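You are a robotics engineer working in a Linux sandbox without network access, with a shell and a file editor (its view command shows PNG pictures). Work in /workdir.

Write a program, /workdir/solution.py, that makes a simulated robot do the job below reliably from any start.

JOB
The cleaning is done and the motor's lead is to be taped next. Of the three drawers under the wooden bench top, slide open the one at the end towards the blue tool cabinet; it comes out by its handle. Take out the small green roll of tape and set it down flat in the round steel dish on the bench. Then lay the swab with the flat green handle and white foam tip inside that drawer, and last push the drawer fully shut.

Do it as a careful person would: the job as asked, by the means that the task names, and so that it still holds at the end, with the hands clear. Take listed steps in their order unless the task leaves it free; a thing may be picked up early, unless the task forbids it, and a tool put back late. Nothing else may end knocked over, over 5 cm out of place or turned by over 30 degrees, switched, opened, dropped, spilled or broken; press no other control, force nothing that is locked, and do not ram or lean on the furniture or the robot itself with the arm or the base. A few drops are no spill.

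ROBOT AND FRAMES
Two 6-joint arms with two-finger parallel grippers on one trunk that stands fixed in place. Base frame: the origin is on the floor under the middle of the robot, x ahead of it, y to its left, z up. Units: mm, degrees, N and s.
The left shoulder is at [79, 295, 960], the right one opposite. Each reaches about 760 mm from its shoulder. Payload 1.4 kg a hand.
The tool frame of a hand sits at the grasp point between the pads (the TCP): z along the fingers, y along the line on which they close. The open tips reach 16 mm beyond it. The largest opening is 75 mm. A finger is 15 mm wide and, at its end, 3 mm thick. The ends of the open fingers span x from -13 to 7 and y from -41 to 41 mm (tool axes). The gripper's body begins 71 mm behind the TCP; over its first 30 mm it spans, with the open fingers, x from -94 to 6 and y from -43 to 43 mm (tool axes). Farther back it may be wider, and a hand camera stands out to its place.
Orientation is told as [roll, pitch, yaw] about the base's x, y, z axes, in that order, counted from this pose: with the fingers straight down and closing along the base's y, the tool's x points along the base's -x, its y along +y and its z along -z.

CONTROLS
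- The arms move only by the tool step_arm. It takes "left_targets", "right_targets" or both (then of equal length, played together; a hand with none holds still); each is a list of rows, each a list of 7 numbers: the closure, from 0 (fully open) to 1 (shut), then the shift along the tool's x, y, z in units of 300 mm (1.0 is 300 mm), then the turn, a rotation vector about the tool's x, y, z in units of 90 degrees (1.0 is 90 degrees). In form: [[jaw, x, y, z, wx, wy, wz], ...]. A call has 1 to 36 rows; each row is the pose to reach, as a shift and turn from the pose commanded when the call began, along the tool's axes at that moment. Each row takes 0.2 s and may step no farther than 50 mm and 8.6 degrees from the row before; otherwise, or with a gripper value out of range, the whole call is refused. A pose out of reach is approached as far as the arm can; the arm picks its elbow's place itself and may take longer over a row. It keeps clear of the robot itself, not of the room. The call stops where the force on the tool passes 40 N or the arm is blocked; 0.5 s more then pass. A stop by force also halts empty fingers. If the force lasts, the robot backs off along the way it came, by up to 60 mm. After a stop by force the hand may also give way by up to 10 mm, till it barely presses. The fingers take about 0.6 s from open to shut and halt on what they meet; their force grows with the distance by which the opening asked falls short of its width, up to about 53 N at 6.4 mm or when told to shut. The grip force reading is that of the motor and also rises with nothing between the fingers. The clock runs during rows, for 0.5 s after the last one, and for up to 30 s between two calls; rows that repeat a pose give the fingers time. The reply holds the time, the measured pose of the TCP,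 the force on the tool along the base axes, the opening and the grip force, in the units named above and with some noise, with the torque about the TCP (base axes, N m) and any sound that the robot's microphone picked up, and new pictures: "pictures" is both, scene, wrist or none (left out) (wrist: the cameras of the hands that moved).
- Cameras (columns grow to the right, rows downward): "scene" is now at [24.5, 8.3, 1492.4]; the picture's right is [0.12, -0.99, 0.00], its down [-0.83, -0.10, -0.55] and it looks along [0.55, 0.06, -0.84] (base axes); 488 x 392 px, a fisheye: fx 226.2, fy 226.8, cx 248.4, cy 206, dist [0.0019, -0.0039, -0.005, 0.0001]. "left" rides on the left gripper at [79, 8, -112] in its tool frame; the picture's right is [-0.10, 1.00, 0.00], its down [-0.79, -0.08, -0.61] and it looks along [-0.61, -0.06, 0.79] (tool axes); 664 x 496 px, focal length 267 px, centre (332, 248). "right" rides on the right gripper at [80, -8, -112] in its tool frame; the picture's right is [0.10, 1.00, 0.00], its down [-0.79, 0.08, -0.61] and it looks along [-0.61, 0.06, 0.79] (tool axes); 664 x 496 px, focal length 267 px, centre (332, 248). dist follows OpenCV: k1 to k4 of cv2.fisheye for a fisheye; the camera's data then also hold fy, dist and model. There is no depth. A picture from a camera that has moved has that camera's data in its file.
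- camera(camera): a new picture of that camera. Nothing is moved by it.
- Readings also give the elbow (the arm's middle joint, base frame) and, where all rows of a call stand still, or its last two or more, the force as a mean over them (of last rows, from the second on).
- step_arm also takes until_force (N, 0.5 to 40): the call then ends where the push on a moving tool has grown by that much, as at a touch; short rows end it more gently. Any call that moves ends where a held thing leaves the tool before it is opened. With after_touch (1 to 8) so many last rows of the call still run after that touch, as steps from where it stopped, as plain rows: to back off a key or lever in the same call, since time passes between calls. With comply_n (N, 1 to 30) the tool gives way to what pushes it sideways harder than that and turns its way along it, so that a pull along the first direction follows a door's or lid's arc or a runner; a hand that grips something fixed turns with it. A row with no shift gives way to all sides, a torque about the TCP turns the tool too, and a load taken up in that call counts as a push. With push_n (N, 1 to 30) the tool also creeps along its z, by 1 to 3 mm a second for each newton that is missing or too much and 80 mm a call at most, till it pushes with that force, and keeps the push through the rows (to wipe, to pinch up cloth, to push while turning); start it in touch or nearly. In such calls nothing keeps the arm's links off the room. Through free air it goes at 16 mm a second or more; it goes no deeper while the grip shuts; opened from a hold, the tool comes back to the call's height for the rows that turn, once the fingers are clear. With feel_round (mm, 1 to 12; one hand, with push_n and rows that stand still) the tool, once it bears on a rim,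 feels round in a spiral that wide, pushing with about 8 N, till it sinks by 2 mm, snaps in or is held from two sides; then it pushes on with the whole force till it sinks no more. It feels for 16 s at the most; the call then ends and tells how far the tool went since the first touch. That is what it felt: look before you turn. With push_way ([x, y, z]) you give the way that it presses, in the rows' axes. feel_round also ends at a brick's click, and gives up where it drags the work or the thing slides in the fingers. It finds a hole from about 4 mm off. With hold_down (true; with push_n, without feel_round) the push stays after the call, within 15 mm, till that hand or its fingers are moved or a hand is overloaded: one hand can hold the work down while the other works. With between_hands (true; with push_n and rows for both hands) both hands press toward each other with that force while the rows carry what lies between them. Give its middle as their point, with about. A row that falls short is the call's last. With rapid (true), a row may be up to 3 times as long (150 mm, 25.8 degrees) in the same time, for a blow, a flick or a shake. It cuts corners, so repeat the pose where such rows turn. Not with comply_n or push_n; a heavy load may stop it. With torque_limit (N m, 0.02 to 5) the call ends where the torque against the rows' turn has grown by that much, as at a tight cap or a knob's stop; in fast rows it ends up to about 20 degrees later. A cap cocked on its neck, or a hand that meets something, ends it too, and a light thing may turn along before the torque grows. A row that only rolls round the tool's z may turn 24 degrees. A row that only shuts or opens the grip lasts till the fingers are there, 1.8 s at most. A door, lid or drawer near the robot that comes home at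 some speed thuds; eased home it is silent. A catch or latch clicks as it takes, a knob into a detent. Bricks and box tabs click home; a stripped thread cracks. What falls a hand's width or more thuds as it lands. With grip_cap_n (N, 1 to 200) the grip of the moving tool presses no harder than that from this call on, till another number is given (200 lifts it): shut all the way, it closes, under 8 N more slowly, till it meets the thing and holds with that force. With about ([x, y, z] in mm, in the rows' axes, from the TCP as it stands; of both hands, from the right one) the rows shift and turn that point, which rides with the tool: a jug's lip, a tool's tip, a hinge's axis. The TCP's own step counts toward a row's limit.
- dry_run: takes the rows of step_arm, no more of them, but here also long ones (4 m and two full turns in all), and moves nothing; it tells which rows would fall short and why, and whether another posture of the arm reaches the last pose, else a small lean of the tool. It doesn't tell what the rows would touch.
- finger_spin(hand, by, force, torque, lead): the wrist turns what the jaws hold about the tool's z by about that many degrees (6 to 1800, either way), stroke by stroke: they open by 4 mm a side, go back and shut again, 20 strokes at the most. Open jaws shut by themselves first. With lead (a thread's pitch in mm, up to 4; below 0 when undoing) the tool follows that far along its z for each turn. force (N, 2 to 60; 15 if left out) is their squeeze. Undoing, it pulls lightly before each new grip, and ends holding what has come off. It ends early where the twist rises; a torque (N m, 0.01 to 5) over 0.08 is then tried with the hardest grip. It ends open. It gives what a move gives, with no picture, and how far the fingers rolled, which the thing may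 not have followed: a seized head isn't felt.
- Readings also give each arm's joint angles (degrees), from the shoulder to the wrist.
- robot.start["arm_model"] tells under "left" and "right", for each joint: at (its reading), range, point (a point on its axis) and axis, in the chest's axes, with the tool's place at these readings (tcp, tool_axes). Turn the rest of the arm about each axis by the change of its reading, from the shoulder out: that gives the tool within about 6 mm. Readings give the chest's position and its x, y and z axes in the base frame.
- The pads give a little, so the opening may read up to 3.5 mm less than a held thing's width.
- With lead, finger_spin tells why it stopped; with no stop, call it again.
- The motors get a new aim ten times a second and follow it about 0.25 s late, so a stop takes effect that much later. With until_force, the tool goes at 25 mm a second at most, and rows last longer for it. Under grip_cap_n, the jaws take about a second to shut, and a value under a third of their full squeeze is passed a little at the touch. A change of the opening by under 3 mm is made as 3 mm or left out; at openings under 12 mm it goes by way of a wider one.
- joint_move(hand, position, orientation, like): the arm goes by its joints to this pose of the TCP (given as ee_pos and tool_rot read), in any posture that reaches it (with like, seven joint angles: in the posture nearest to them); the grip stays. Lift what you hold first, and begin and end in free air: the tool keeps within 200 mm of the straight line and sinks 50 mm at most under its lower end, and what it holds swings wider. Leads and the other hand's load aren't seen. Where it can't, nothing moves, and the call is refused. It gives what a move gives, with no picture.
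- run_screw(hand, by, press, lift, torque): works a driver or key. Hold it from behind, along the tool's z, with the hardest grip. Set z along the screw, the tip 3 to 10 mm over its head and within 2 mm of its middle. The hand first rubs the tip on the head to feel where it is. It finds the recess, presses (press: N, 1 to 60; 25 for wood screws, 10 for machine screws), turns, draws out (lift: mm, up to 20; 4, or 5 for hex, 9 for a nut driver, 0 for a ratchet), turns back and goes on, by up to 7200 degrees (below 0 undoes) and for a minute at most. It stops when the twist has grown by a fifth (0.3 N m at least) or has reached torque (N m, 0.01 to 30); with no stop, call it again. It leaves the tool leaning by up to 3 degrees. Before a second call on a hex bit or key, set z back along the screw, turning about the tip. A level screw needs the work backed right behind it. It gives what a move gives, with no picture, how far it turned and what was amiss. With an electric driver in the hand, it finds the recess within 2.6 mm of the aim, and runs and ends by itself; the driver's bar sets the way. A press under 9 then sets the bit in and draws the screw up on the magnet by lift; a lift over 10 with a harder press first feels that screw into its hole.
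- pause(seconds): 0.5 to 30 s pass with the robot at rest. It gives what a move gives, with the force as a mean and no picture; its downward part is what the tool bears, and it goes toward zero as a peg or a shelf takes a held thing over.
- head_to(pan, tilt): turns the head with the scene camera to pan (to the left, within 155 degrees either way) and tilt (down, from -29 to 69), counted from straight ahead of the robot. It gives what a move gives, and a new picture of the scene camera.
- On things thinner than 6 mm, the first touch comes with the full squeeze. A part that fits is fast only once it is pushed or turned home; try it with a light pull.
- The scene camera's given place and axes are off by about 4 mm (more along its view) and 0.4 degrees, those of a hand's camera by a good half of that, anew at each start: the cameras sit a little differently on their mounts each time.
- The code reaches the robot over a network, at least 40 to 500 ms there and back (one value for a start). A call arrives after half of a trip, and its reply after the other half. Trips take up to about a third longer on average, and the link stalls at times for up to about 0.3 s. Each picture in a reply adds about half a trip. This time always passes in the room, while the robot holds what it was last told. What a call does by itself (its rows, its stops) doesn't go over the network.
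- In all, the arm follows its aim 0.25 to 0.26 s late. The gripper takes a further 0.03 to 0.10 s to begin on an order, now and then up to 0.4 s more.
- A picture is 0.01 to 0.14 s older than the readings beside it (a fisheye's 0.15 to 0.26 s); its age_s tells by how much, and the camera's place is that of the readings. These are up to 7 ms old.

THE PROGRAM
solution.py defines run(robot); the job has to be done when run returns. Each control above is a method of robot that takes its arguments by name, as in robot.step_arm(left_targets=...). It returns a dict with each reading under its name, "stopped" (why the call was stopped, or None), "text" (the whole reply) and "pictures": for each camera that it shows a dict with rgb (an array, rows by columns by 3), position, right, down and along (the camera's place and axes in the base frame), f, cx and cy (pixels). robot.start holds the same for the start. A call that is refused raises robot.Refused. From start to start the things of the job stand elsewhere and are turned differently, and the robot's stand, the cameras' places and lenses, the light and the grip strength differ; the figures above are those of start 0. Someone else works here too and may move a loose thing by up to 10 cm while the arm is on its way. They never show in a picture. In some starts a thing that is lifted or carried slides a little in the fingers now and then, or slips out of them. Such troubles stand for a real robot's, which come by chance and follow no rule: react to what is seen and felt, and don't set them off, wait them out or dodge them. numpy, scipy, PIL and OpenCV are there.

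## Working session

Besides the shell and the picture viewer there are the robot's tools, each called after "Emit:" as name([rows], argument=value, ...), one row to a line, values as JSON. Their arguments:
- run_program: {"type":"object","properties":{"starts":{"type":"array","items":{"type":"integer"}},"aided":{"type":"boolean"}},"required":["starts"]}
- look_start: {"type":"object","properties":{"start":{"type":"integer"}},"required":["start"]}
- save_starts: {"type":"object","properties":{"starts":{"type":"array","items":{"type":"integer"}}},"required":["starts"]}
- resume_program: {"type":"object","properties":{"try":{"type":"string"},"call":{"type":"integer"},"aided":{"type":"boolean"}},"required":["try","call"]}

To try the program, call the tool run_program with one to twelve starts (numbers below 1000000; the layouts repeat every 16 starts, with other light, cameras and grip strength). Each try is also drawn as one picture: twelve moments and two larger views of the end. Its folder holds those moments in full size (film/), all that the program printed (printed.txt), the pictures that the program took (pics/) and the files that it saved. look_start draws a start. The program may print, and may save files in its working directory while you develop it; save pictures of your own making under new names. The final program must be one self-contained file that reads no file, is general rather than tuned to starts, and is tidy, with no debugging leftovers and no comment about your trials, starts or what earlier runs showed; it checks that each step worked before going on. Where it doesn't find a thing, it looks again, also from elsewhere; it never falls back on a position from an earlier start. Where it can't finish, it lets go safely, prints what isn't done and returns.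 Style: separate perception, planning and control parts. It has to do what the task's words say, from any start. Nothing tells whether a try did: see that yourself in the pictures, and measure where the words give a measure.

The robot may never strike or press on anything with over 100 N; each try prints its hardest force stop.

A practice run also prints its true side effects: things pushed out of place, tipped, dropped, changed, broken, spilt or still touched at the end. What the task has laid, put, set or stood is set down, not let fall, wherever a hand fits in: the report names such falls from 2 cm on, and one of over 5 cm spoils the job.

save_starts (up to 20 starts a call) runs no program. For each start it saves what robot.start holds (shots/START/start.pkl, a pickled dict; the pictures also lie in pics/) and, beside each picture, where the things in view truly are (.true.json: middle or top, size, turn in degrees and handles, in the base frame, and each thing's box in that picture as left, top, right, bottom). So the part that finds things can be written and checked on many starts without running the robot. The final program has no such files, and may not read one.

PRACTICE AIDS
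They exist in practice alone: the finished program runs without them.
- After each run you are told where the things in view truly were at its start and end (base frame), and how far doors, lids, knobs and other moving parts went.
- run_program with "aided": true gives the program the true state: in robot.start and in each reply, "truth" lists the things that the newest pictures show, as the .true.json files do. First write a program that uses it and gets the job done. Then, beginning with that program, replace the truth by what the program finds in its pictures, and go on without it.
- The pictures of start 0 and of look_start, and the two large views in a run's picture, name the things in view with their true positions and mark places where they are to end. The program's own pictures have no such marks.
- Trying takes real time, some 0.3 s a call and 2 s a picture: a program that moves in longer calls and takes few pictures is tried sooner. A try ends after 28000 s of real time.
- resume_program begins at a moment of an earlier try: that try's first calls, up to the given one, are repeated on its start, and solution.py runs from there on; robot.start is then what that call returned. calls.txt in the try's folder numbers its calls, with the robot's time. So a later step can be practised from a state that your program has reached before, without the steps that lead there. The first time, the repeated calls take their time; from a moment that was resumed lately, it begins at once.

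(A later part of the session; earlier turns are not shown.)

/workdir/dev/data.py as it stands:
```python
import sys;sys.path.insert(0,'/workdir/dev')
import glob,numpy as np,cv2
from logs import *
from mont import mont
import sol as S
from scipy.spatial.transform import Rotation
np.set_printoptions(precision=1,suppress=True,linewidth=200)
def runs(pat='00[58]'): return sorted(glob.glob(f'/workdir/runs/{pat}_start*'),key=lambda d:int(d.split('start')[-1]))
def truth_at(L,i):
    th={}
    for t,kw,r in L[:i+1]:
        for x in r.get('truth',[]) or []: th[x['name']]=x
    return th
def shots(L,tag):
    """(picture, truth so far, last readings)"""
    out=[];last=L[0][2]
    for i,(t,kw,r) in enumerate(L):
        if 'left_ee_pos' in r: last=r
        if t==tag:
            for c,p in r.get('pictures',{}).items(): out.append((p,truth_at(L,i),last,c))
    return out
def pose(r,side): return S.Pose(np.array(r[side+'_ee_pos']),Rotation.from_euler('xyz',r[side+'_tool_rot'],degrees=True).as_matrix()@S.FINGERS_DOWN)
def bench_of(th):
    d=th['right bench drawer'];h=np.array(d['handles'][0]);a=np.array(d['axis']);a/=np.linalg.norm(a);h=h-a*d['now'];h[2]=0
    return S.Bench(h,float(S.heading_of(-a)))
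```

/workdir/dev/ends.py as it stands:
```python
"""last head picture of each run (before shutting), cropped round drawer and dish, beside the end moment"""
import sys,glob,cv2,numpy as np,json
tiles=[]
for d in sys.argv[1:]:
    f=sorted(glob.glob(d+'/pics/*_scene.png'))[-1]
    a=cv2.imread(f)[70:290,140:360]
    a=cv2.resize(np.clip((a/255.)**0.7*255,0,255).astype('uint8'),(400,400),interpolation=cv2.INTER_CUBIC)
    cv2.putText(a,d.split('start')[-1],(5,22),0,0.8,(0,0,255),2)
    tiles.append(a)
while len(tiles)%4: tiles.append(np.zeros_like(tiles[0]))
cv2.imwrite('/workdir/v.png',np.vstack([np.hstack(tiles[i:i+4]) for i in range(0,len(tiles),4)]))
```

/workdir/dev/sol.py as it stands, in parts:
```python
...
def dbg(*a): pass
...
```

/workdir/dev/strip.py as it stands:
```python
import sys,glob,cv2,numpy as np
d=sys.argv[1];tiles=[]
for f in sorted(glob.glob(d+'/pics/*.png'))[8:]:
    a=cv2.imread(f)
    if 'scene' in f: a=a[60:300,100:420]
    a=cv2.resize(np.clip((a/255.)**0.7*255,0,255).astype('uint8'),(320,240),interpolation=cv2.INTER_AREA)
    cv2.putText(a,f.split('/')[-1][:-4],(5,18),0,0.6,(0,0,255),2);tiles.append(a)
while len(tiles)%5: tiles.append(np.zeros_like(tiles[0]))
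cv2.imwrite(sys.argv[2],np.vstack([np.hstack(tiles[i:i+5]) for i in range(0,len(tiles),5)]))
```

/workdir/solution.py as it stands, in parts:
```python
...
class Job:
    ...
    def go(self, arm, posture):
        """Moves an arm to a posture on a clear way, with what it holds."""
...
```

Emit:
run_program(starts=[310,296,297,298,299,300,301,302,303,304,305,306])

```text
start 310: the program ran to its end; ended at 384 s after 143 calls; force stops 0; side effects: none; picture: runs/046_start310/film.png
truly, at the start (base frame, mm): right bench drawer middle [501.0, 610.0, 691.0], slid to 0.0 (shut 0.0, open 330.0); steel parts dish middle [206.0, 627.0, 813.0], turned -12.0 degrees; foam swab middle [307.0, 497.0, 806.0], turned 11.0 degrees; star screwdriver middle [116.0, 735.0, 813.0], turned 90.0 degrees; middle bench drawer middle [80.0, 610.0, 691.0], slid to 0.0 (shut 0.0, open 330.0); felt oiler middle [426.0, 728.0, 807.0], turned 3.0 degrees; carriage motor middle [110.0, 955.0, 859.0], turned 0.0 degrees
truly, at the end (base frame, mm): right bench drawer middle [501.0, 610.0, 691.0], slid to -0.0 (shut 0.0, open 330.0); insulating tape middle [205.0, 627.0, 813.0], turned -108.0 degrees; steel parts dish middle [205.0, 627.0, 813.0], turned -12.0 degrees; middle bench drawer middle [80.0, 610.0, 691.0], slid to 0.0 (shut 0.0, open 330.0); left bench drawer middle [-341.0, 610.0, 691.0], slid to 0.0 (shut 0.0, open 330.0)
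truly, parts that move: right bench drawer slides from 0 (shut) to 330 (open) mm: 0 at the start, 0 to 291.4 on the way, -0 at the end; middle bench drawer slides from 0 (shut) to 330 (open) mm: 0 at the start, 0 to 0 on the way, 0 at the end; left bench drawer slides from 0 (shut) to 330 (open) mm: 0 at the start, 0 to 0 on the way, 0 at the end; motor pulley turns from 0 (shut) to 360 (open) degrees: -0 at the start, -0 to -0 on the way, -0 at the end
Setback: the swab is not where it was.
Done: the tape is in the dish, and the swab is in the shut drawer.

start 296: the program ran to its end; ended at 465 s after 166 calls; force stops 0; side effects: none; picture: runs/046_start296/film.png
truly, at the start (base frame, mm): right bench drawer middle [678.0, -184.0, 691.0], slid to 0.0 (shut 0.0, open 330.0); steel parts dish middle [775.0, -199.0, 813.0], turned 61.0 degrees; foam swab middle [515.0, -187.0, 806.0], turned -83.0 degrees
truly, at the end (base frame, mm): right bench drawer middle [678.0, -184.0, 691.0], slid to -0.0 (shut 0.0, open 330.0); insulating tape middle [764.0, -205.0, 813.0], turned -174.0 degrees; steel parts dish middle [774.0, -201.0, 813.0], turned 62.0 degrees
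truly, parts that move: right bench drawer slides from 0 (shut) to 330 (open) mm: 0 at the start, 0 to 265.9 on the way, -0 at the end; middle bench drawer slides from 0 (shut) to 330 (open) mm: 0 at the start, 0 to 0 on the way, 0 at the end
Done: the tape is in the dish, and the swab is in the shut drawer.

start 297: the program ran to its end; ended at 557 s after 184 calls; force stops 0; side effects: none; picture: runs/046_start297/film.png
truly, at the start (base frame, mm): right bench drawer middle [821.0, 42.0, 691.0], slid to 0.0 (shut 0.0, open 330.0); steel parts dish middle [725.0, 167.0, 813.0], turned 41.0 degrees; foam swab middle [525.0, 237.0, 806.0], turned 153.0 degrees
truly, at the end (base frame, mm): right bench drawer middle [821.0, 42.0, 691.0], slid to 0.0 (shut 0.0, open 330.0); insulating tape middle [732.0, 164.0, 813.0], turned -45.0 degrees; steel parts dish middle [726.0, 167.0, 813.0], turned 41.0 degrees; foam swab middle [862.0, -60.0, 674.0], turned 151.0 degrees
truly, parts that move: right bench drawer slides from 0 (shut) to 330 (open) mm: 0 at the start, 0 to 307.3 on the way, 0 at the end; middle bench drawer slides from 0 (shut) to 330 (open) mm: 0 at the start, 0 to 0 on the way, 0 at the end; left bench drawer slides from 0 (shut) to 330 (open) mm: 0 at the start, 0 to 0 on the way, 0 at the end
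Done: the tape is in the dish, and the swab is in the shut drawer.

start 298: the program ran to its end; ended at 401 s after 149 calls; force stops 0; side effects: none; picture: runs/046_start298/film.png
truly, at the start (base frame, mm): right bench drawer middle [750.0, 254.0, 691.0], slid to 0.0 (shut 0.0, open 330.0); steel parts dish middle [713.0, 496.0, 813.0], turned 20.0 degrees; foam swab middle [611.0, 389.0, 806.0], turned -66.0 degrees; middle bench drawer middle [452.0, 551.0, 691.0], slid to 0.0 (shut 0.0, open 330.0); star screwdriver middle [567.0, 615.0, 813.0], turned 45.0 degrees; sponge middle [378.0, 873.0, 816.0]
truly, at the end (base frame, mm): right bench drawer middle [750.0, 254.0, 691.0], slid to -0.0 (shut 0.0, open 330.0); insulating tape middle [722.0, 495.0, 813.0], turned 164.0 degrees; steel parts dish middle [713.0, 495.0, 813.0], turned 20.0 degrees
truly, parts that move: right bench drawer slides from 0 (shut) to 330 (open) mm: 0 at the start, 0 to 296.3 on the way, -0 at the end; middle bench drawer slides from 0 (shut) to 330 (open) mm: 0 at the start, 0 to 0 on the way, 0 at the end; left bench drawer slides from 0 (shut) to 330 (open) mm: 0 at the start, 0 to 0 on the way, 0 at the end
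Setback: the swab is not where it was.
Done: the tape is in the dish, and the swab is in the shut drawer.

start 299: the program ran to its end; ended at 533 s after 181 calls; force stops 0; side effects: none; picture: runs/046_start299/film.png
truly, at the start (base frame, mm): right bench drawer middle [678.0, -114.0, 691.0], slid to 0.0 (shut 0.0, open 330.0); steel parts dish middle [690.0, -147.0, 813.0], turned -177.0 degrees; foam swab middle [627.0, -17.0, 806.0], turned -133.0 degrees; felt oiler middle [623.0, -335.0, 807.0], turned -132.0 degrees
truly, at the end (base frame, mm): right bench drawer middle [678.0, -114.0, 691.0], slid to -0.0 (shut 0.0, open 330.0); insulating tape middle [694.0, -147.0, 813.0], turned 101.0 degrees; steel parts dish middle [691.0, -147.0, 813.0], turned -177.0 degrees
truly, parts that move: right bench drawer slides from 0 (shut) to 330 (open) mm: 0 at the start, 0 to 283.3 on the way, -0 at the end; middle bench drawer slides from 0 (shut) to 330 (open) mm: 0 at the start, 0 to 0 on the way, 0 at the end
Setback: the fingers came down beside the tape.
Done: the tape is in the dish, and the swab is in the shut drawer.

start 300: the program ran to its end; ended at 414 s after 138 calls; force stops 0; side effects: none; picture: runs/046_start300/film.png
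truly, at the start (base frame, mm): right bench drawer middle [678.0, -43.0, 691.0], slid to 0.0 (shut 0.0, open 330.0); steel parts dish middle [680.0, -141.0, 813.0], turned 133.0 degrees; foam swab middle [528.0, -110.0, 806.0], turned -138.0 degrees; felt oiler middle [612.0, -276.0, 807.0], turned -132.0 degrees
truly, at the end (base frame, mm): right bench drawer middle [678.0, -43.0, 691.0], slid to -0.0 (shut 0.0, open 330.0); insulating tape middle [686.0, -143.0, 813.0], turned 34.0 degrees; steel parts dish middle [680.0, -141.0, 813.0], turned 133.0 degrees
truly, parts that move: right bench drawer slides from 0 (shut) to 330 (open) mm: 0 at the start, 0 to 298.8 on the way, -0 at the end
Done: the tape is in the dish, and the swab is in the shut drawer.

start 301: the program ran to its end; ended at 357 s after 127 calls; force stops 0; side effects: none; picture: runs/046_start301/film.png
truly, at the start (base frame, mm): right bench drawer middle [607.0, -43.0, 691.0], slid to 0.0 (shut 0.0, open 330.0); steel parts dish middle [630.0, -128.0, 813.0], turned 69.0 degrees; foam swab middle [451.0, -119.0, 806.0], turned -101.0 degrees; felt oiler middle [541.0, -276.0, 807.0], turned -132.0 degrees; new belt clip middle [675.0, -414.0, 810.0], turned -135.0 degrees
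truly, at the end (base frame, mm): right bench drawer middle [607.0, -43.0, 691.0], slid to 0.0 (shut 0.0, open 330.0); insulating tape middle [632.0, -128.0, 813.0], turned 130.0 degrees; steel parts dish middle [632.0, -127.0, 813.0], turned 69.0 degrees
truly, parts that move: right bench drawer slides from 0 (shut) to 330 (open) mm: 0 at the start, 0 to 301.6 on the way, 0 at the end; middle bench drawer slides from 0 (shut) to 330 (open) mm: 0 at the start, 0 to 0 on the way, 0 at the end
Done: the tape is in the dish, and the swab is in the shut drawer.

start 302: the program ran to its end; ended at 349 s after 129 calls; force stops 0; side effects: none; picture: runs/046_start302/film.png
truly, at the start (base frame, mm): right bench drawer middle [678.0, -113.0, 691.0], slid to 0.0 (shut 0.0, open 330.0); steel parts dish middle [714.0, -151.0, 813.0], turned -31.0 degrees; foam swab middle [540.0, -130.0, 806.0], turned 46.0 degrees; felt oiler middle [645.0, -313.0, 807.0], turned -132.0 degrees
truly, at the end (base frame, mm): right bench drawer middle [678.0, -113.0, 691.0], slid to 0.0 (shut 0.0, open 330.0); insulating tape middle [723.0, -147.0, 813.0], turned 56.0 degrees; steel parts dish middle [714.0, -151.0, 813.0], turned -31.0 degrees
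truly, parts that move: right bench drawer slides from 0 (shut) to 330 (open) mm: 0 at the start, 0 to 283.5 on the way, 0 at the end; middle bench drawer slides from 0 (shut) to 330 (open) mm: 0 at the start, 0 to 0 on the way, 0 at the end
Done: the tape is in the dish, and the swab is in the shut drawer.

start 303: the program ran to its end; ended at 572 s after 194 calls; force stops 1, the hardest at 40 N; side effects: none; picture: runs/046_start303/film.png
truly, at the start (base frame, mm): right bench drawer middle [607.0, -113.0, 691.0], slid to 0.0 (shut 0.0, open 330.0); steel parts dish middle [758.0, -107.0, 813.0], turned 26.0 degrees; foam swab middle [548.0, -90.0, 806.0], turned -120.0 degrees; felt oiler middle [605.0, -283.0, 807.0], turned -132.0 degrees; new belt clip middle [675.0, -485.0, 810.0], turned -135.0 degrees
truly, at the end (base frame, mm): right bench drawer middle [607.0, -113.0, 691.0], slid to -0.0 (shut 0.0, open 330.0); insulating tape middle [755.0, -109.0, 813.0], turned -24.0 degrees; steel parts dish middle [757.0, -107.0, 813.0], turned 27.0 degrees
truly, parts that move: right bench drawer slides from 0 (shut) to 330 (open) mm: 0 at the start, 0 to 304.6 on the way, -0 at the end; middle bench drawer slides from 0 (shut) to 330 (open) mm: 0 at the start, 0 to 0 on the way, 0 at the end; motor pulley turns from 0 (shut) to 360 (open) degrees: -0 at the start, -0 to -0 on the way, -0 at the end
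Setback: the right arm did not get through [stopped in row 4 (right hand): the held thing left the tool; the commanded pose is now the measured one].
Setback: the tape is not where it was.
Done: the tape is in the dish, and the swab is in the shut drawer.

start 304: the program ran to its end; ended at 340 s after 129 calls; force stops 0; side effects: none; picture: runs/046_start304/film.png
truly, at the start (base frame, mm): right bench drawer middle [750.0, 254.0, 691.0], slid to 0.0 (shut 0.0, open 330.0); steel parts dish middle [691.0, 347.0, 813.0], turned 125.0 degrees; foam swab middle [439.0, 443.0, 806.0], turned -30.0 degrees
truly, at the end (base frame, mm): right bench drawer middle [750.0, 254.0, 691.0], slid to -0.0 (shut 0.0, open 330.0); insulating tape middle [698.0, 345.0, 813.0], turned 113.0 degrees; steel parts dish middle [692.0, 347.0, 813.0], turned 125.0 degrees
truly, parts that move: right bench drawer slides from 0 (shut) to 330 (open) mm: 0 at the start, 0 to 295.1 on the way, -0 at the end; middle bench drawer slides from 0 (shut) to 330 (open) mm: 0 at the start, 0 to 0 on the way, 0 at the end; left bench drawer slides from 0 (shut) to 330 (open) mm: 0 at the start, 0 to 0 on the way, 0 at the end
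Done: the tape is in the dish, and the swab is in the shut drawer.

start 305: the program ran to its end; ended at 327 s after 119 calls; force stops 0; side effects: none; picture: runs/046_start305/film.png
truly, at the start (base frame, mm): right bench drawer middle [607.0, 99.0, 691.0], slid to 0.0 (shut 0.0, open 330.0); steel parts dish middle [709.0, 69.0, 813.0], turned -128.0 degrees; foam swab middle [416.0, -4.0, 806.0], turned -179.0 degrees; felt oiler middle [543.0, -133.0, 807.0], turned -132.0 degrees; new belt clip middle [675.0, -273.0, 810.0], turned -135.0 degrees
truly, at the end (base frame, mm): right bench drawer middle [607.0, 99.0, 691.0], slid to -0.0 (shut 0.0, open 330.0); insulating tape middle [712.0, 66.0, 813.0], turned -48.0 degrees; steel parts dish middle [709.0, 69.0, 813.0], turned -128.0 degrees
truly, parts that move: right bench drawer slides from 0 (shut) to 330 (open) mm: 0 at the start, 0 to 297 on the way, -0 at the end; middle bench drawer slides from 0 (shut) to 330 (open) mm: 0 at the start, 0 to 0 on the way, 0 at the end
Done: the tape is in the dish, and the swab is in the shut drawer.

start 306: the program ran to its end; ended at 363 s after 125 calls; force stops 0; side effects: none; picture: runs/046_start306/film.png
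truly, at the start (base frame, mm): right bench drawer middle [678.0, -113.0, 691.0], slid to 0.0 (shut 0.0, open 330.0); steel parts dish middle [660.0, -36.0, 813.0], turned -147.0 degrees; foam swab middle [565.0, -174.0, 806.0], turned 41.0 degrees
truly, at the end (base frame, mm): right bench drawer middle [678.0, -113.0, 691.0], slid to -0.0 (shut 0.0, open 330.0); insulating tape middle [663.0, -39.0, 813.0], turned -48.0 degrees; steel parts dish middle [660.0, -36.0, 813.0], turned -147.0 degrees
truly, parts that move: right bench drawer slides from 0 (shut) to 330 (open) mm: 0 at the start, 0 to 302.8 on the way, -0 at the end; middle bench drawer slides from 0 (shut) to 330 (open) mm: 0 at the start, 0 to 0 on the way, 0 at the end
Done: the tape is in the dish, and the swab is in the shut drawer.
```

```bash
cd /workdir; python3 dev/strip.py runs/046_start299 v.png; python3 dev/strip.py runs/046_start303 v2.png; show(){ awk -v a=$2 -v b=$3 '{if($1>=a&&$1<=b) printf "%s:%s(%.1f) ",$1,$4,$2-p; p=$2} END{print ""}' runs/$1/calls.txt; }; echo 299; show 046_start299 25 110; echo 303; show 046_start303 25 194; grep -h "TAKE\|OFFSET\|SEEN tape\|SETBACK\|PUT" runs/0{34,38,40}_start27/dbg.txt | cut -c1-140
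```

```text
299
25:step_arm(21.5) 26:step_arm(3.7) 27:pause(2.0) 28:camera(0.4) 29:step_arm(5.6) 30:pause(2.0) 31:camera(0.4) 32:step_arm(3.1) 33:pause(2.1) 34:camera(0.3) 35:step_arm(3.4) 36:step_arm(1.1) 37:step_arm(1.5) 38:step_arm(1.2) 39:step_arm(1.3) 40:step_arm(1.6) 41:step_arm(2.3) 42:step_arm(11.5) 43:step_arm(1.1) 44:head_to(1.3) 45:step_arm(20.6) 46:step_arm(3.7) 47:pause(2.1) 48:camera(0.4) 49:step_arm(2.8) 50:step_arm(2.2) 51:step_arm(1.1) 52:pause(2.1) 53:camera(0.3) 54:step_arm(2.4) 55:step_arm(1.3) 56:step_arm(1.2) 57:step_arm(1.2) 58:step_arm(1.3) 59:step_arm(1.3) 60:step_arm(1.2) 61:step_arm(1.3) 62:step_arm(2.0) 63:step_arm(2.1) 64:step_arm(2.3) 65:step_arm(8.2) 66:step_arm(1.7) 67:step_arm(1.4) 68:step_arm(1.3) 69:step_arm(1.4) 70:step_arm(1.2) 71:step_arm(1.2) 72:step_arm(1.2) 73:step_arm(1.8) 74:step_arm(1.9) 75:step_arm(1.7) 76:step_arm(11.7) 77:step_arm(1.2) 78:head_to(1.4) 79:step_arm(7.1) 80:step_arm(4.4) 81:pause(2.1) 82:camera(0.4) 83:step_arm(5.3) 84:step_arm(1.9) 85:step_arm(1.1) 86:pause(2.0) 87:camera(0.3) 88:step_arm(3.1) 89:step_arm(1.3) 90:step_arm(1.3) 91:step_arm(1.2) 92:step_arm(1.3) 93:step_arm(1.1) 94:step_arm(1.1) 95:step_arm(1.2) 96:step_arm(2.0) 97:step_arm(2.3) 98:step_arm(1.6) 99:step_arm(4.9) 100:pause(2.0) 101:camera(0.3) 102:step_arm(5.4) 103:pause(2.0) 104:camera(0.4) 105:step_arm(5.0) 106:step_arm(1.0) 107:step_arm(1.3) 108:step_arm(1.3) 109:step_arm(1.2) 110:step_arm(1.8) 
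303
25:step_arm(1.1) 26:head_to(2.2) 27:step_arm(16.3) 28:step_arm(4.0) 29:pause(1.9) 30:camera(0.3) 31:step_arm(4.6) 32:step_arm(1.7) 33:pause(2.0) 34:camera(0.2) 35:step_arm(3.2) 36:pause(2.0) 37:camera(0.2) 38:step_arm(2.5) 39:step_arm(1.2) 40:step_arm(1.1) 41:step_arm(1.2) 42:step_arm(1.2) 43:step_arm(1.2) 44:step_arm(1.1) 45:step_arm(2.0) 46:step_arm(2.0) 47:step_arm(2.6) 48:joint_move(4.0) 49:step_arm(7.4) 50:step_arm(2.2) 51:head_to(1.2) 52:step_arm(16.7) 53:step_arm(4.1) 54:pause(2.0) 55:camera(0.2) 56:step_arm(4.2) 57:step_arm(1.6) 58:pause(1.9) 59:camera(0.3) 60:step_arm(3.0) 61:step_arm(1.2) 62:step_arm(1.1) 63:step_arm(1.2) 64:step_arm(1.1) 65:step_arm(1.2) 66:step_arm(1.2) 67:step_arm(1.2) 68:step_arm(2.0) 69:step_arm(1.9) 70:step_arm(1.8) 71:step_arm(11.2) 72:step_arm(1.8) 73:step_arm(1.3) 74:step_arm(0.9) 75:step_arm(1.2) 76:step_arm(1.2) 77:step_arm(1.4) 78:step_arm(1.0) 79:step_arm(1.0) 80:step_arm(1.1) 81:step_arm(2.0) 82:step_arm(1.6) 83:step_arm(1.7) 84:step_arm(8.1) 85:step_arm(1.7) 86:head_to(1.3) 87:step_arm(16.9) 88:step_arm(2.0) 89:pause(1.9) 90:camera(0.3) 91:step_arm(19.3) 92:step_arm(1.7) 93:head_to(1.3) 94:step_arm(16.6) 95:pause(2.0) 96:camera(0.2) 97:step_arm(3.9) 98:step_arm(2.1) 99:step_arm(1.0) 100:pause(1.9) 101:camera(0.3) 102:step_arm(3.3) 103:step_arm(1.2) 104:step_arm(1.2) 105:step_arm(1.1) 106:step_arm(1.2) 107:step_arm(1.6) 108:step_arm(1.3) 109:step_arm(2.0) 110:step_arm(2.3) 111:step_arm(2.6) 112:joint_move(8.1) 113:step_arm(4.2) 114:pause(1.9) 115:camera(0.3) 116:step_arm(6.2) 117:step_arm(1.1) 118:pause(1.9) 119:camera(0.3) 120:step_arm(5.6) 121:step_arm(1.0) 122:step_arm(1.4) 123:step_arm(0.9) 124:step_arm(1.1) 125:step_arm(1.1) 126:step_arm(1.6) 127:step_arm(1.5) 128:step_arm(2.2) 129:pause(1.9) 130:camera(0.3) 131:step_arm(13.8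) 132:step_arm(1.9) 133:head_to(1.3) 134:step_arm(22.7) 135:step_arm(2.9) 136:pause(2.0) 137:camera(0.2) 138:step_arm(3.0) 139:step_arm(1.5) 140:pause(2.0) 141:camera(0.2) 142:step_arm(2.9) 143:step_arm(1.1) 144:step_arm(1.3) 145:step_arm(1.2) 146:step_arm(0.9) 147:step_arm(1.1) 148:step_arm(1.2) 149:step_arm(3.0) 150:step_arm(1.6) 151:step_arm(1.6) 152:step_arm(14.2) 153:step_arm(1.7) 154:step_arm(1.4) 155:step_arm(1.1) 156:step_arm(1.3) 157:step_arm(1.1) 158:step_arm(1.2) 159:step_arm(1.5) 160:step_arm(1.6) 161:step_arm(1.7) 162:step_arm(11.4) 163:step_arm(1.6) 164:head_to(1.3) 165:step_arm(14.6) 166:step_arm(1.2) 167:step_arm(1.2) 168:pause(1.9) 169:camera(0.2) 170:step_arm(3.5) 171:step_arm(1.0) 172:step_arm(1.1) 173:step_arm(0.9) 174:step_arm(1.4) 175:step_arm(0.9) 176:step_arm(2.8) 177:step_arm(2.9) 178:step_arm(2.4) 179:step_arm(3.3) 180:step_arm(2.2) 181:step_arm(7.9) 182:step_arm(4.3) 183:step_arm(2.6) 184:step_arm(2.9) 185:step_arm(2.0) 186:joint_move(4.0) 187:step_arm(8.1) 188:step_arm(2.2) 189:step_arm(8.3) 190:step_arm(1.3) 191:step_arm(1.2) 192:pause(1.9) 193:camera(0.3) 194:step_arm(11.8) 
TAKE 24.5/40.0 right t20.0 h-225 [342.9  48.  685.5] hov[ 0.  0. 70.] peek34 goal=False q=[ 48.9  60.5  82.4  35.7  20.  -85.8]
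SEEN tape [315.8  31.7 681.1] 0.0 [0.7 1.1 0.5]
SEEN tape [312.8  32.2 680.4] -0.0 [1.5 0.5 0.6]
OFFSET -2.58 [-1.1 27.4  6.6]
PUT 24.5/40.0 right t20.0 h15 [ 484.8 -171.7  818. ] hov[-8.1 -2.2 70. ] peek34 goal=False q=[16.9 36.6 93.8 29.6 -0.6  1.8]
TAKE 24.5/40.0 right t45.0 h15 [ 498.2 -173.6  815.9] hov[-16.7  -4.5  70. ] peek34 goal=False q=[ 16.3  26.8 122.  -13.8  -1.    1. ]
SEEN tape [ 488.1 -147.   811.1] 0.0 [ 1.4 -2.2  0.8]
SEEN tape [ 491.9 -145.7  809.6] 0.0 [ 1.7 -2.2  0.7]
OFFSET 0.93 [ 2.4 25.3  8.3]
PUT 24.5/40.0 right t45.0 h15 [ 693.  -167.3  817.9] hov[-16.7  -4.5  70. ] peek70 goal=True q=[11.4 65.8 49.3 20.   2.6 -2.6]
TAKE 0.0/75.0 right t45.0 h46 [634.  -16.6 815.6] hov[-12.1 -12.4  70. ] peek27 goal=False q=[ 23.3  66.1  48.6  22.5  15.6 -16.2]
SETBACK the swab is not where it was
TAKE 0.0/75.0 right t50.0 h39 [678.8 -38.3 815. ] hov[-14.7 -11.7  70. ] peek27 goal=False q=[ 20.3  72.5  39.1  19.8  14.  -12.1]
SETBACK the swab is not where it was
TAKE 0.0/75.0 right t50.0 h15 [677.5 -35.1 815. ] hov[-18.2  -4.7  70. ] peek27 goal=False q=[24.7 70.8 42.8 16.8 -7.7  6.5]
OFFSET 0.06 [ 3.9 -0.3  9.6]
PUT -1.3034152079886964e-14/44.0 right t45.0 h16 [445.9  72.8 684.3] hov[ 0.  0. 70.] peek27 goal=True q=[ 49.1  62.1  91.8 -13.8 -22.9  25.
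TAKE 0.0/75.0 right t-10.0 h15 [322.8  31.4 686.2] hov[  0.   0. 110.] peek34 goal=False q=[46.5 73.1 59.4 56.1  5.2 31.1]
SEEN tape [310.3  27.9 680.9] -0.0 [ 1.8 -0.9  0.1]
SEEN tape [310.1  32.3 679.2] -0.0 [ 1.3 -1.6 -0.3]
OFFSET -3.22 [ 1.2 -3.5  6.3]
PUT 0.0/75.0 right t-5.0 h90 [ 481.7 -148.6  818.6] hov[ 0.   2.1 70. ] peek34 goal=False q=[ 26.4  52.8  66.   63.5  -4.5 -63.5]
SETBACK the right arm was stopped on its way
TAKE 0.0/75.0 right t45.0 h15 [ 476.9 -139.8  815.6] hov[-16.7  -4.5  70. ] peek43 goal=False q=[ 22.5  25.5 124.3 -14.5  -5.3   5.3]
SEEN tape [ 473.8 -138.9  811.9] 0.0 [ 2.3 -1.7  0.8]
SEEN tape [ 476.8 -136.6  810.8] -0.0 [ 1.4 -2.1  1.1]
OFFSET 0.96 [ 0.3 -1.2  9.8]
PUT 0.0/75.0 right t45.0 h15 [ 685.5 -143.2  817.6] hov[-16.7  -4.5  70. ] peek70 goal=True q=[13.9 65.1 50.7 19.2  0.8 -0.8]
TAKE 0.0/44.0 right t45.0 h46 [632.7 -16.2 815.6] hov[-12.1 -12.4  70. ] peek39 goal=False q=[ 23.4  65.8  49.4  22.1  15.5 -16.1]
SETBACK the swab is not where it was
TAKE 0.0/44.0 right t45.0 h22 [631.  -13.9 815.6] hov[-16.1  -6.4  70. ] peek39 goal=False q=[27.4 63.3 54.7 17.2 -4.   4.1]
OFFSET -0.88 [2.7 0.5 9.8]
SETBACK the right arm was stopped on its way
TAKE 0.0/44.0 right t45.0 h21 [632.7 -16.7 815.6] hov[-16.2  -6.1  70. ] peek39 goal=False q=[27.2 63.4 54.4 17.4 -4.6  4.6]
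OFFSET 0.99 [ 3.5 -2.4 11.6]
PUT -1.0986729696079498e-14/44.0 right t45.0 h16 [489.9  87.9 684.2] hov[ 0.  0. 70.] peek38 goal=True q=[ 46.4  68.7  76.6  -5.9 -21.2  22.grep: runs/040_start27/dbg.txt: No such file or directory
```

View /workdir/v.png

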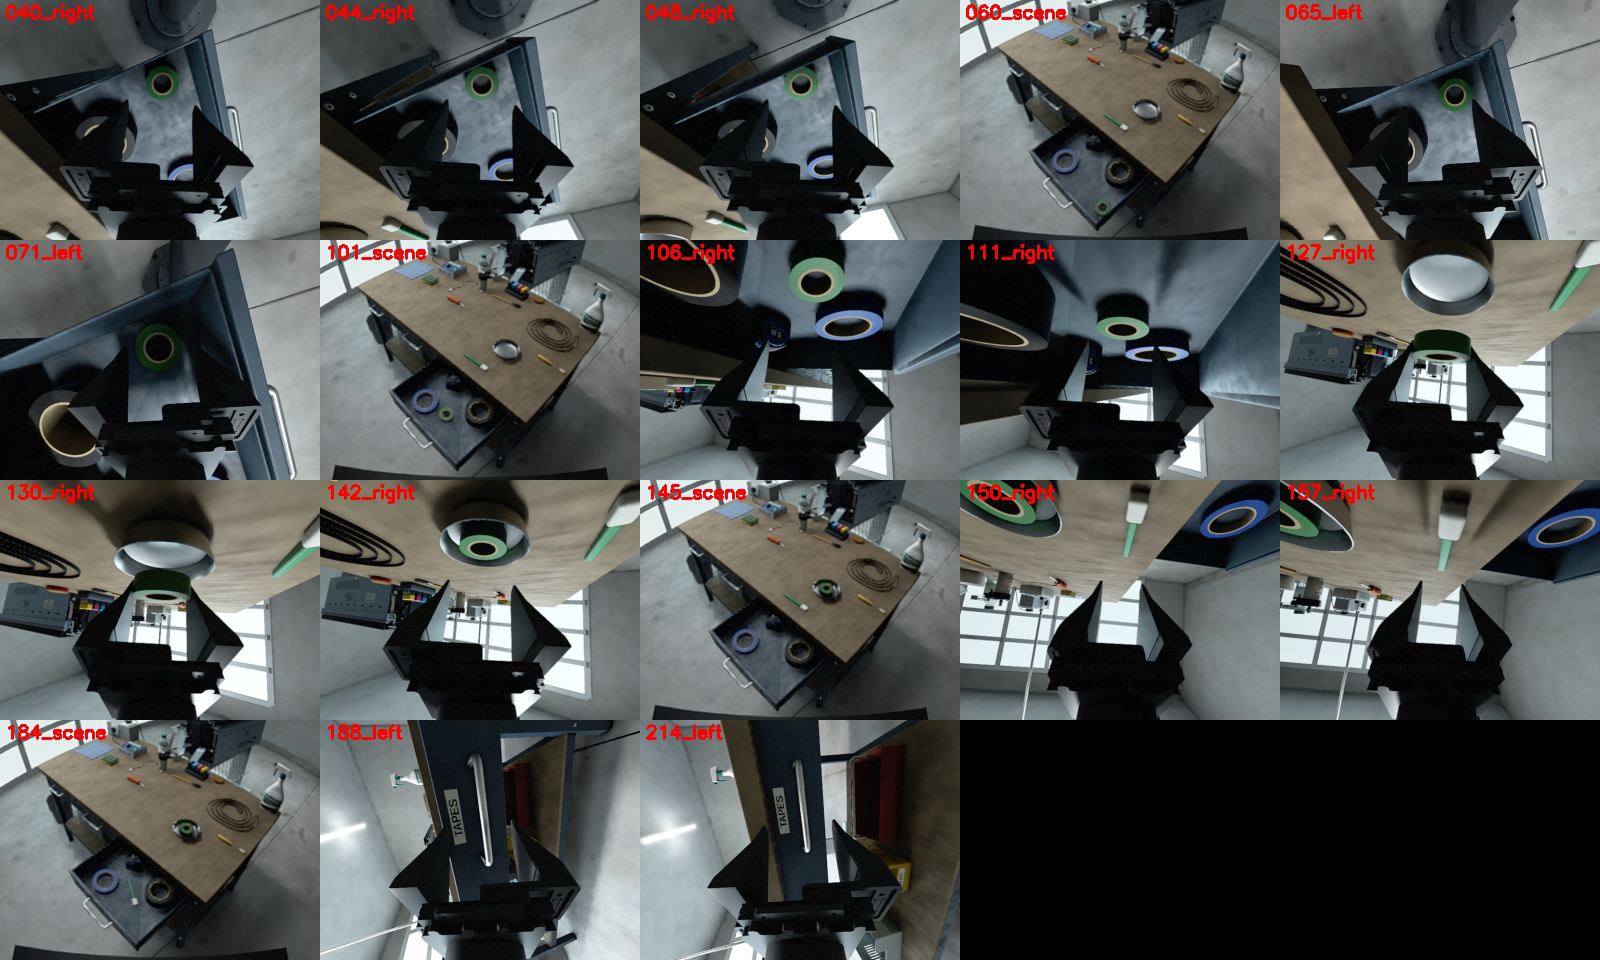

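View /workdir/v2.png

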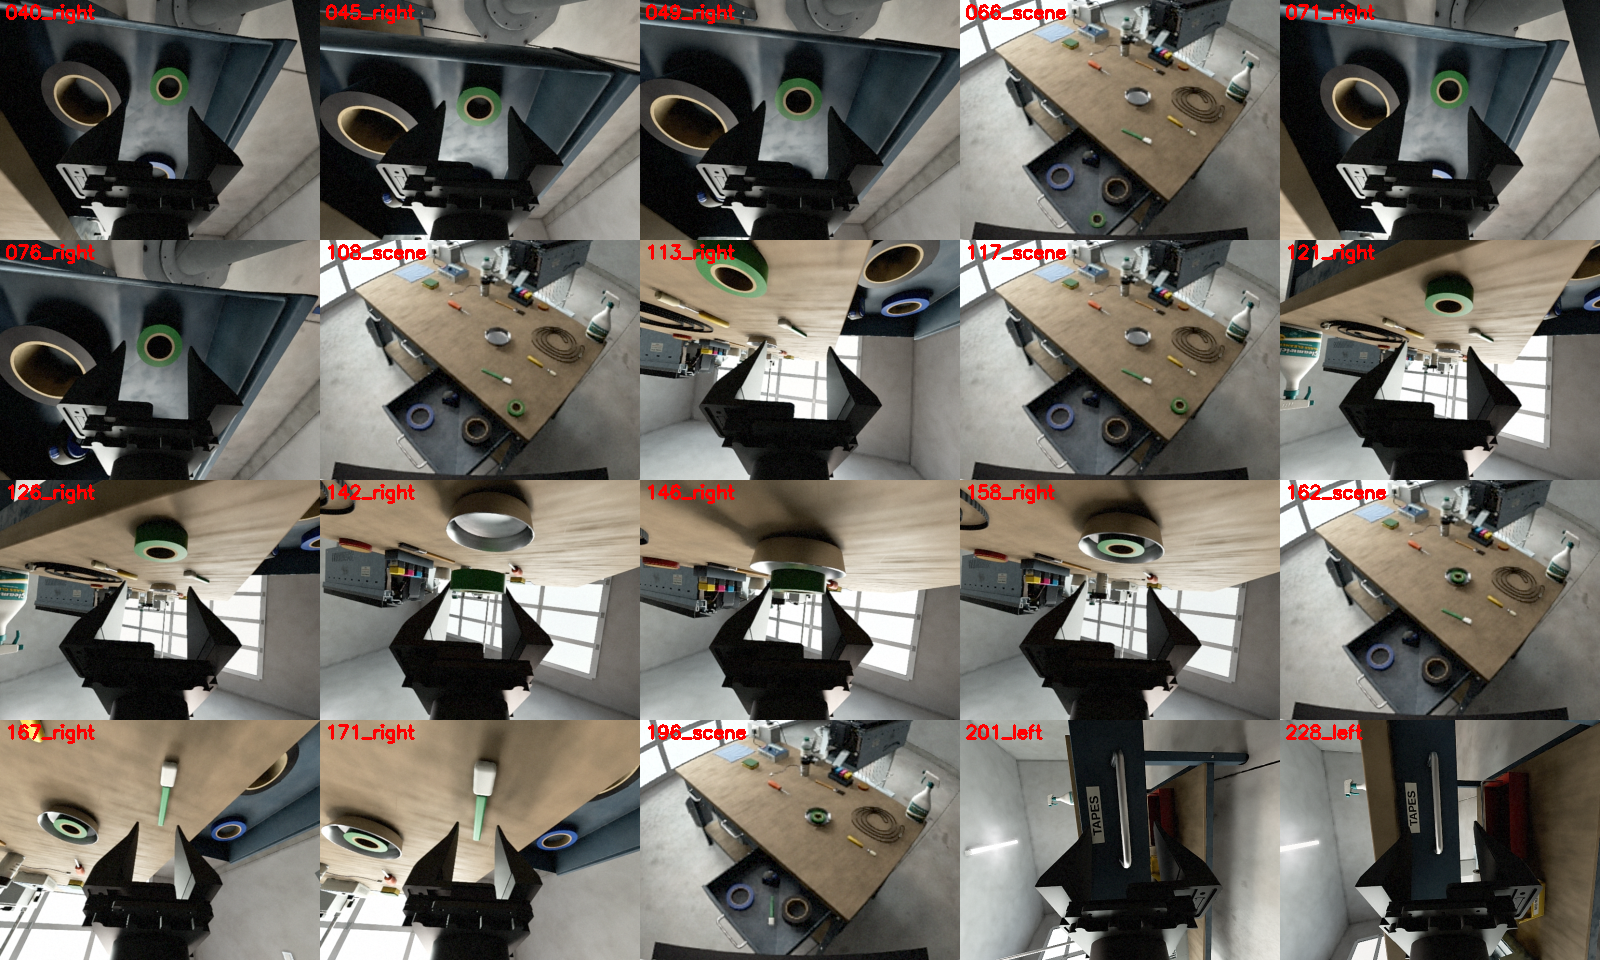

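```bash
cd /workdir/dev; python3 - <<'E'
from replay import *
L=log('/workdir/runs/041_start31')
kw=[kw for t,kw,r in L if kw.get('n')==82][0]
print(kw)
open('/workdir/solution.py','w').write(f'''
def run(robot):
    s=robot.start
    print('before',s['right_ee_pos'],s['right_wrist_force'])
    r=robot.step_arm(right_targets={kw['right_targets']},pictures="none",until_force=18.0)
    print('after',r['right_ee_pos'],r['right_wrist_force'],r['time_s']-s['time_s'],r['stopped'])
''')
# how often does a lowering go on after a stall, and what force is read then?
import re
rows=[]
for f in sorted(glob.glob('/workdir/runs/03[1245689]_start*/dbg.txt')+glob.glob('/workdir/runs/04[01]_start*/dbg.txt')):
    seq=[]
    for l in open(f):
        m=re.match(r'#(\d+) t=\S+ (\w) n=(\d+) p=\[(.*?)\] F=\[(.*?)\]',l)
        if m: seq.append((int(m[1]),int(m[3]),np.array(eval(m[4])),np.array(eval(m[5]))))
        elif l.startswith('#'): seq=[]
        elif l.startswith(('OFFSET','LOWERED')):
            s=seq[-9:]
            for a,b,c in zip(s,s[1:],s[2:]):
                if b[1]<=2 and c[1]<=3 and -1.5<a[2][2]-b[2][2]<1.75: rows.append((b[2][2]-c[2][2],b[3][2],np.linalg.norm(c[3]-b[3]),c is s[-1]))
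            seq=[]
r=np.array(rows,float);go=r[r[:,0]>=1.75];st=r[r[:,0]<1.75]
print(len(r),'went on',len(go),'force change',np.percentile(go[:,2],[50,90,99,100]),'stalled again',len(st),np.percentile(st[:,2],[50,90,99,100]))
E
```

```text
{'right_targets': [[0.0, -0.001974472797754832, -0.004168269611097174, 0.013814485952841894, 0.003968781375880736, -0.0010657456886365203, -0.0010111581272214864], [0.0, -0.003948945595509634, -0.00833653922219443, 0.02762897190568375, 0.007937562751761475, -0.0021314913772730666, -0.002022316254442897]], 'pictures': 'none', 'n': 82}
537 went on 89 force change [ 6.1 16.1 22.4 24.7] stalled again 448 [ 6.1 15.  22.6 25.2]
```

Emit:
resume_program(try="041_start31", call=81)

```text
start 31: the program ran to its end; ended at 194 s after 1 calls; force stops 0; side effects: none; picture: runs/047_start31/film.png
truly, at the start (base frame, mm): right bench drawer middle [607.0, -114.0, 691.0], slid to 0.0 (shut 0.0, open 330.0); steel parts dish middle [758.0, -107.0, 813.0], turned 26.0 degrees; foam swab middle [548.0, -90.0, 806.0], turned -120.0 degrees; felt oiler middle [605.0, -283.0, 807.0], turned -132.0 degrees; new belt clip middle [675.0, -485.0, 810.0], turned -135.0 degrees
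truly, at the end (base frame, mm): right bench drawer middle [393.0, 101.0, 691.0], slid to 303.2 (shut 0.0, open 330.0); insulating tape middle [402.0, -154.0, 809.0], turned -15.0 degrees; steel parts dish middle [758.0, -107.0, 813.0], turned 26.0 degrees; foam swab middle [548.0, -90.0, 806.0], turned -120.0 degrees; right bench drawer inside top [414.0, 79.0, 667.0], turned -135.0 degrees; duct tape middle [373.0, -19.0, 692.0], turned -135.0 degrees; felt oiler middle [605.0, -283.0, 807.0], turned -132.0 degrees; tape measure middle [507.0, 87.0, 701.0], turned -105.0 degrees; masking tape middle [429.0, 207.0, 680.0], turned -135.0 degrees; new drive belt middle [754.0, -392.0, 804.0]; new belt clip middle [675.0, -485.0, 810.0], turned -135.0 degrees
truly, parts that move: right bench drawer slides from 0 (shut) to 330 (open) mm: 0 at the start, 0 to 303.2 on the way, 303.2 at the end; middle bench drawer slides from 0 (shut) to 330 (open) mm: 0 at the start, 0 to 0 on the way, 0 at the end
before [391.0, -153.7, 823.2] [-1.9, -3.9, 6.8]
after [392.2, -152.5, 824.0] [-0.7, -1.4, 0.6] 1.1999999999999886 stopped in row 2 (right hand): the force on the tool changed by as much as was asked; the commanded pose now lies on the row's line, as far along as the tool got
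```

```bash
cd /workdir; cp /tmp/final_v26.py solution.py; md5sum solution.py
```

```text
5731c8bdc1c32e11612c397055393e9c  solution.py
```

```bash
cd /workdir; md5sum solution.py /tmp/final_v26.py; ls runs | tail -20; python3 dev/ends.py runs/046_start*
```

```text
5731c8bdc1c32e11612c397055393e9c  solution.py
5731c8bdc1c32e11612c397055393e9c  /tmp/final_v26.py
043_start291
043_start292
043_start293
043_start294
043_start295
044_start22
045_start294
046_start296
046_start297
046_start298
046_start299
046_start300
046_start301
046_start302
046_start303
046_start304
046_start305
046_start306
046_start310
047_start31
```

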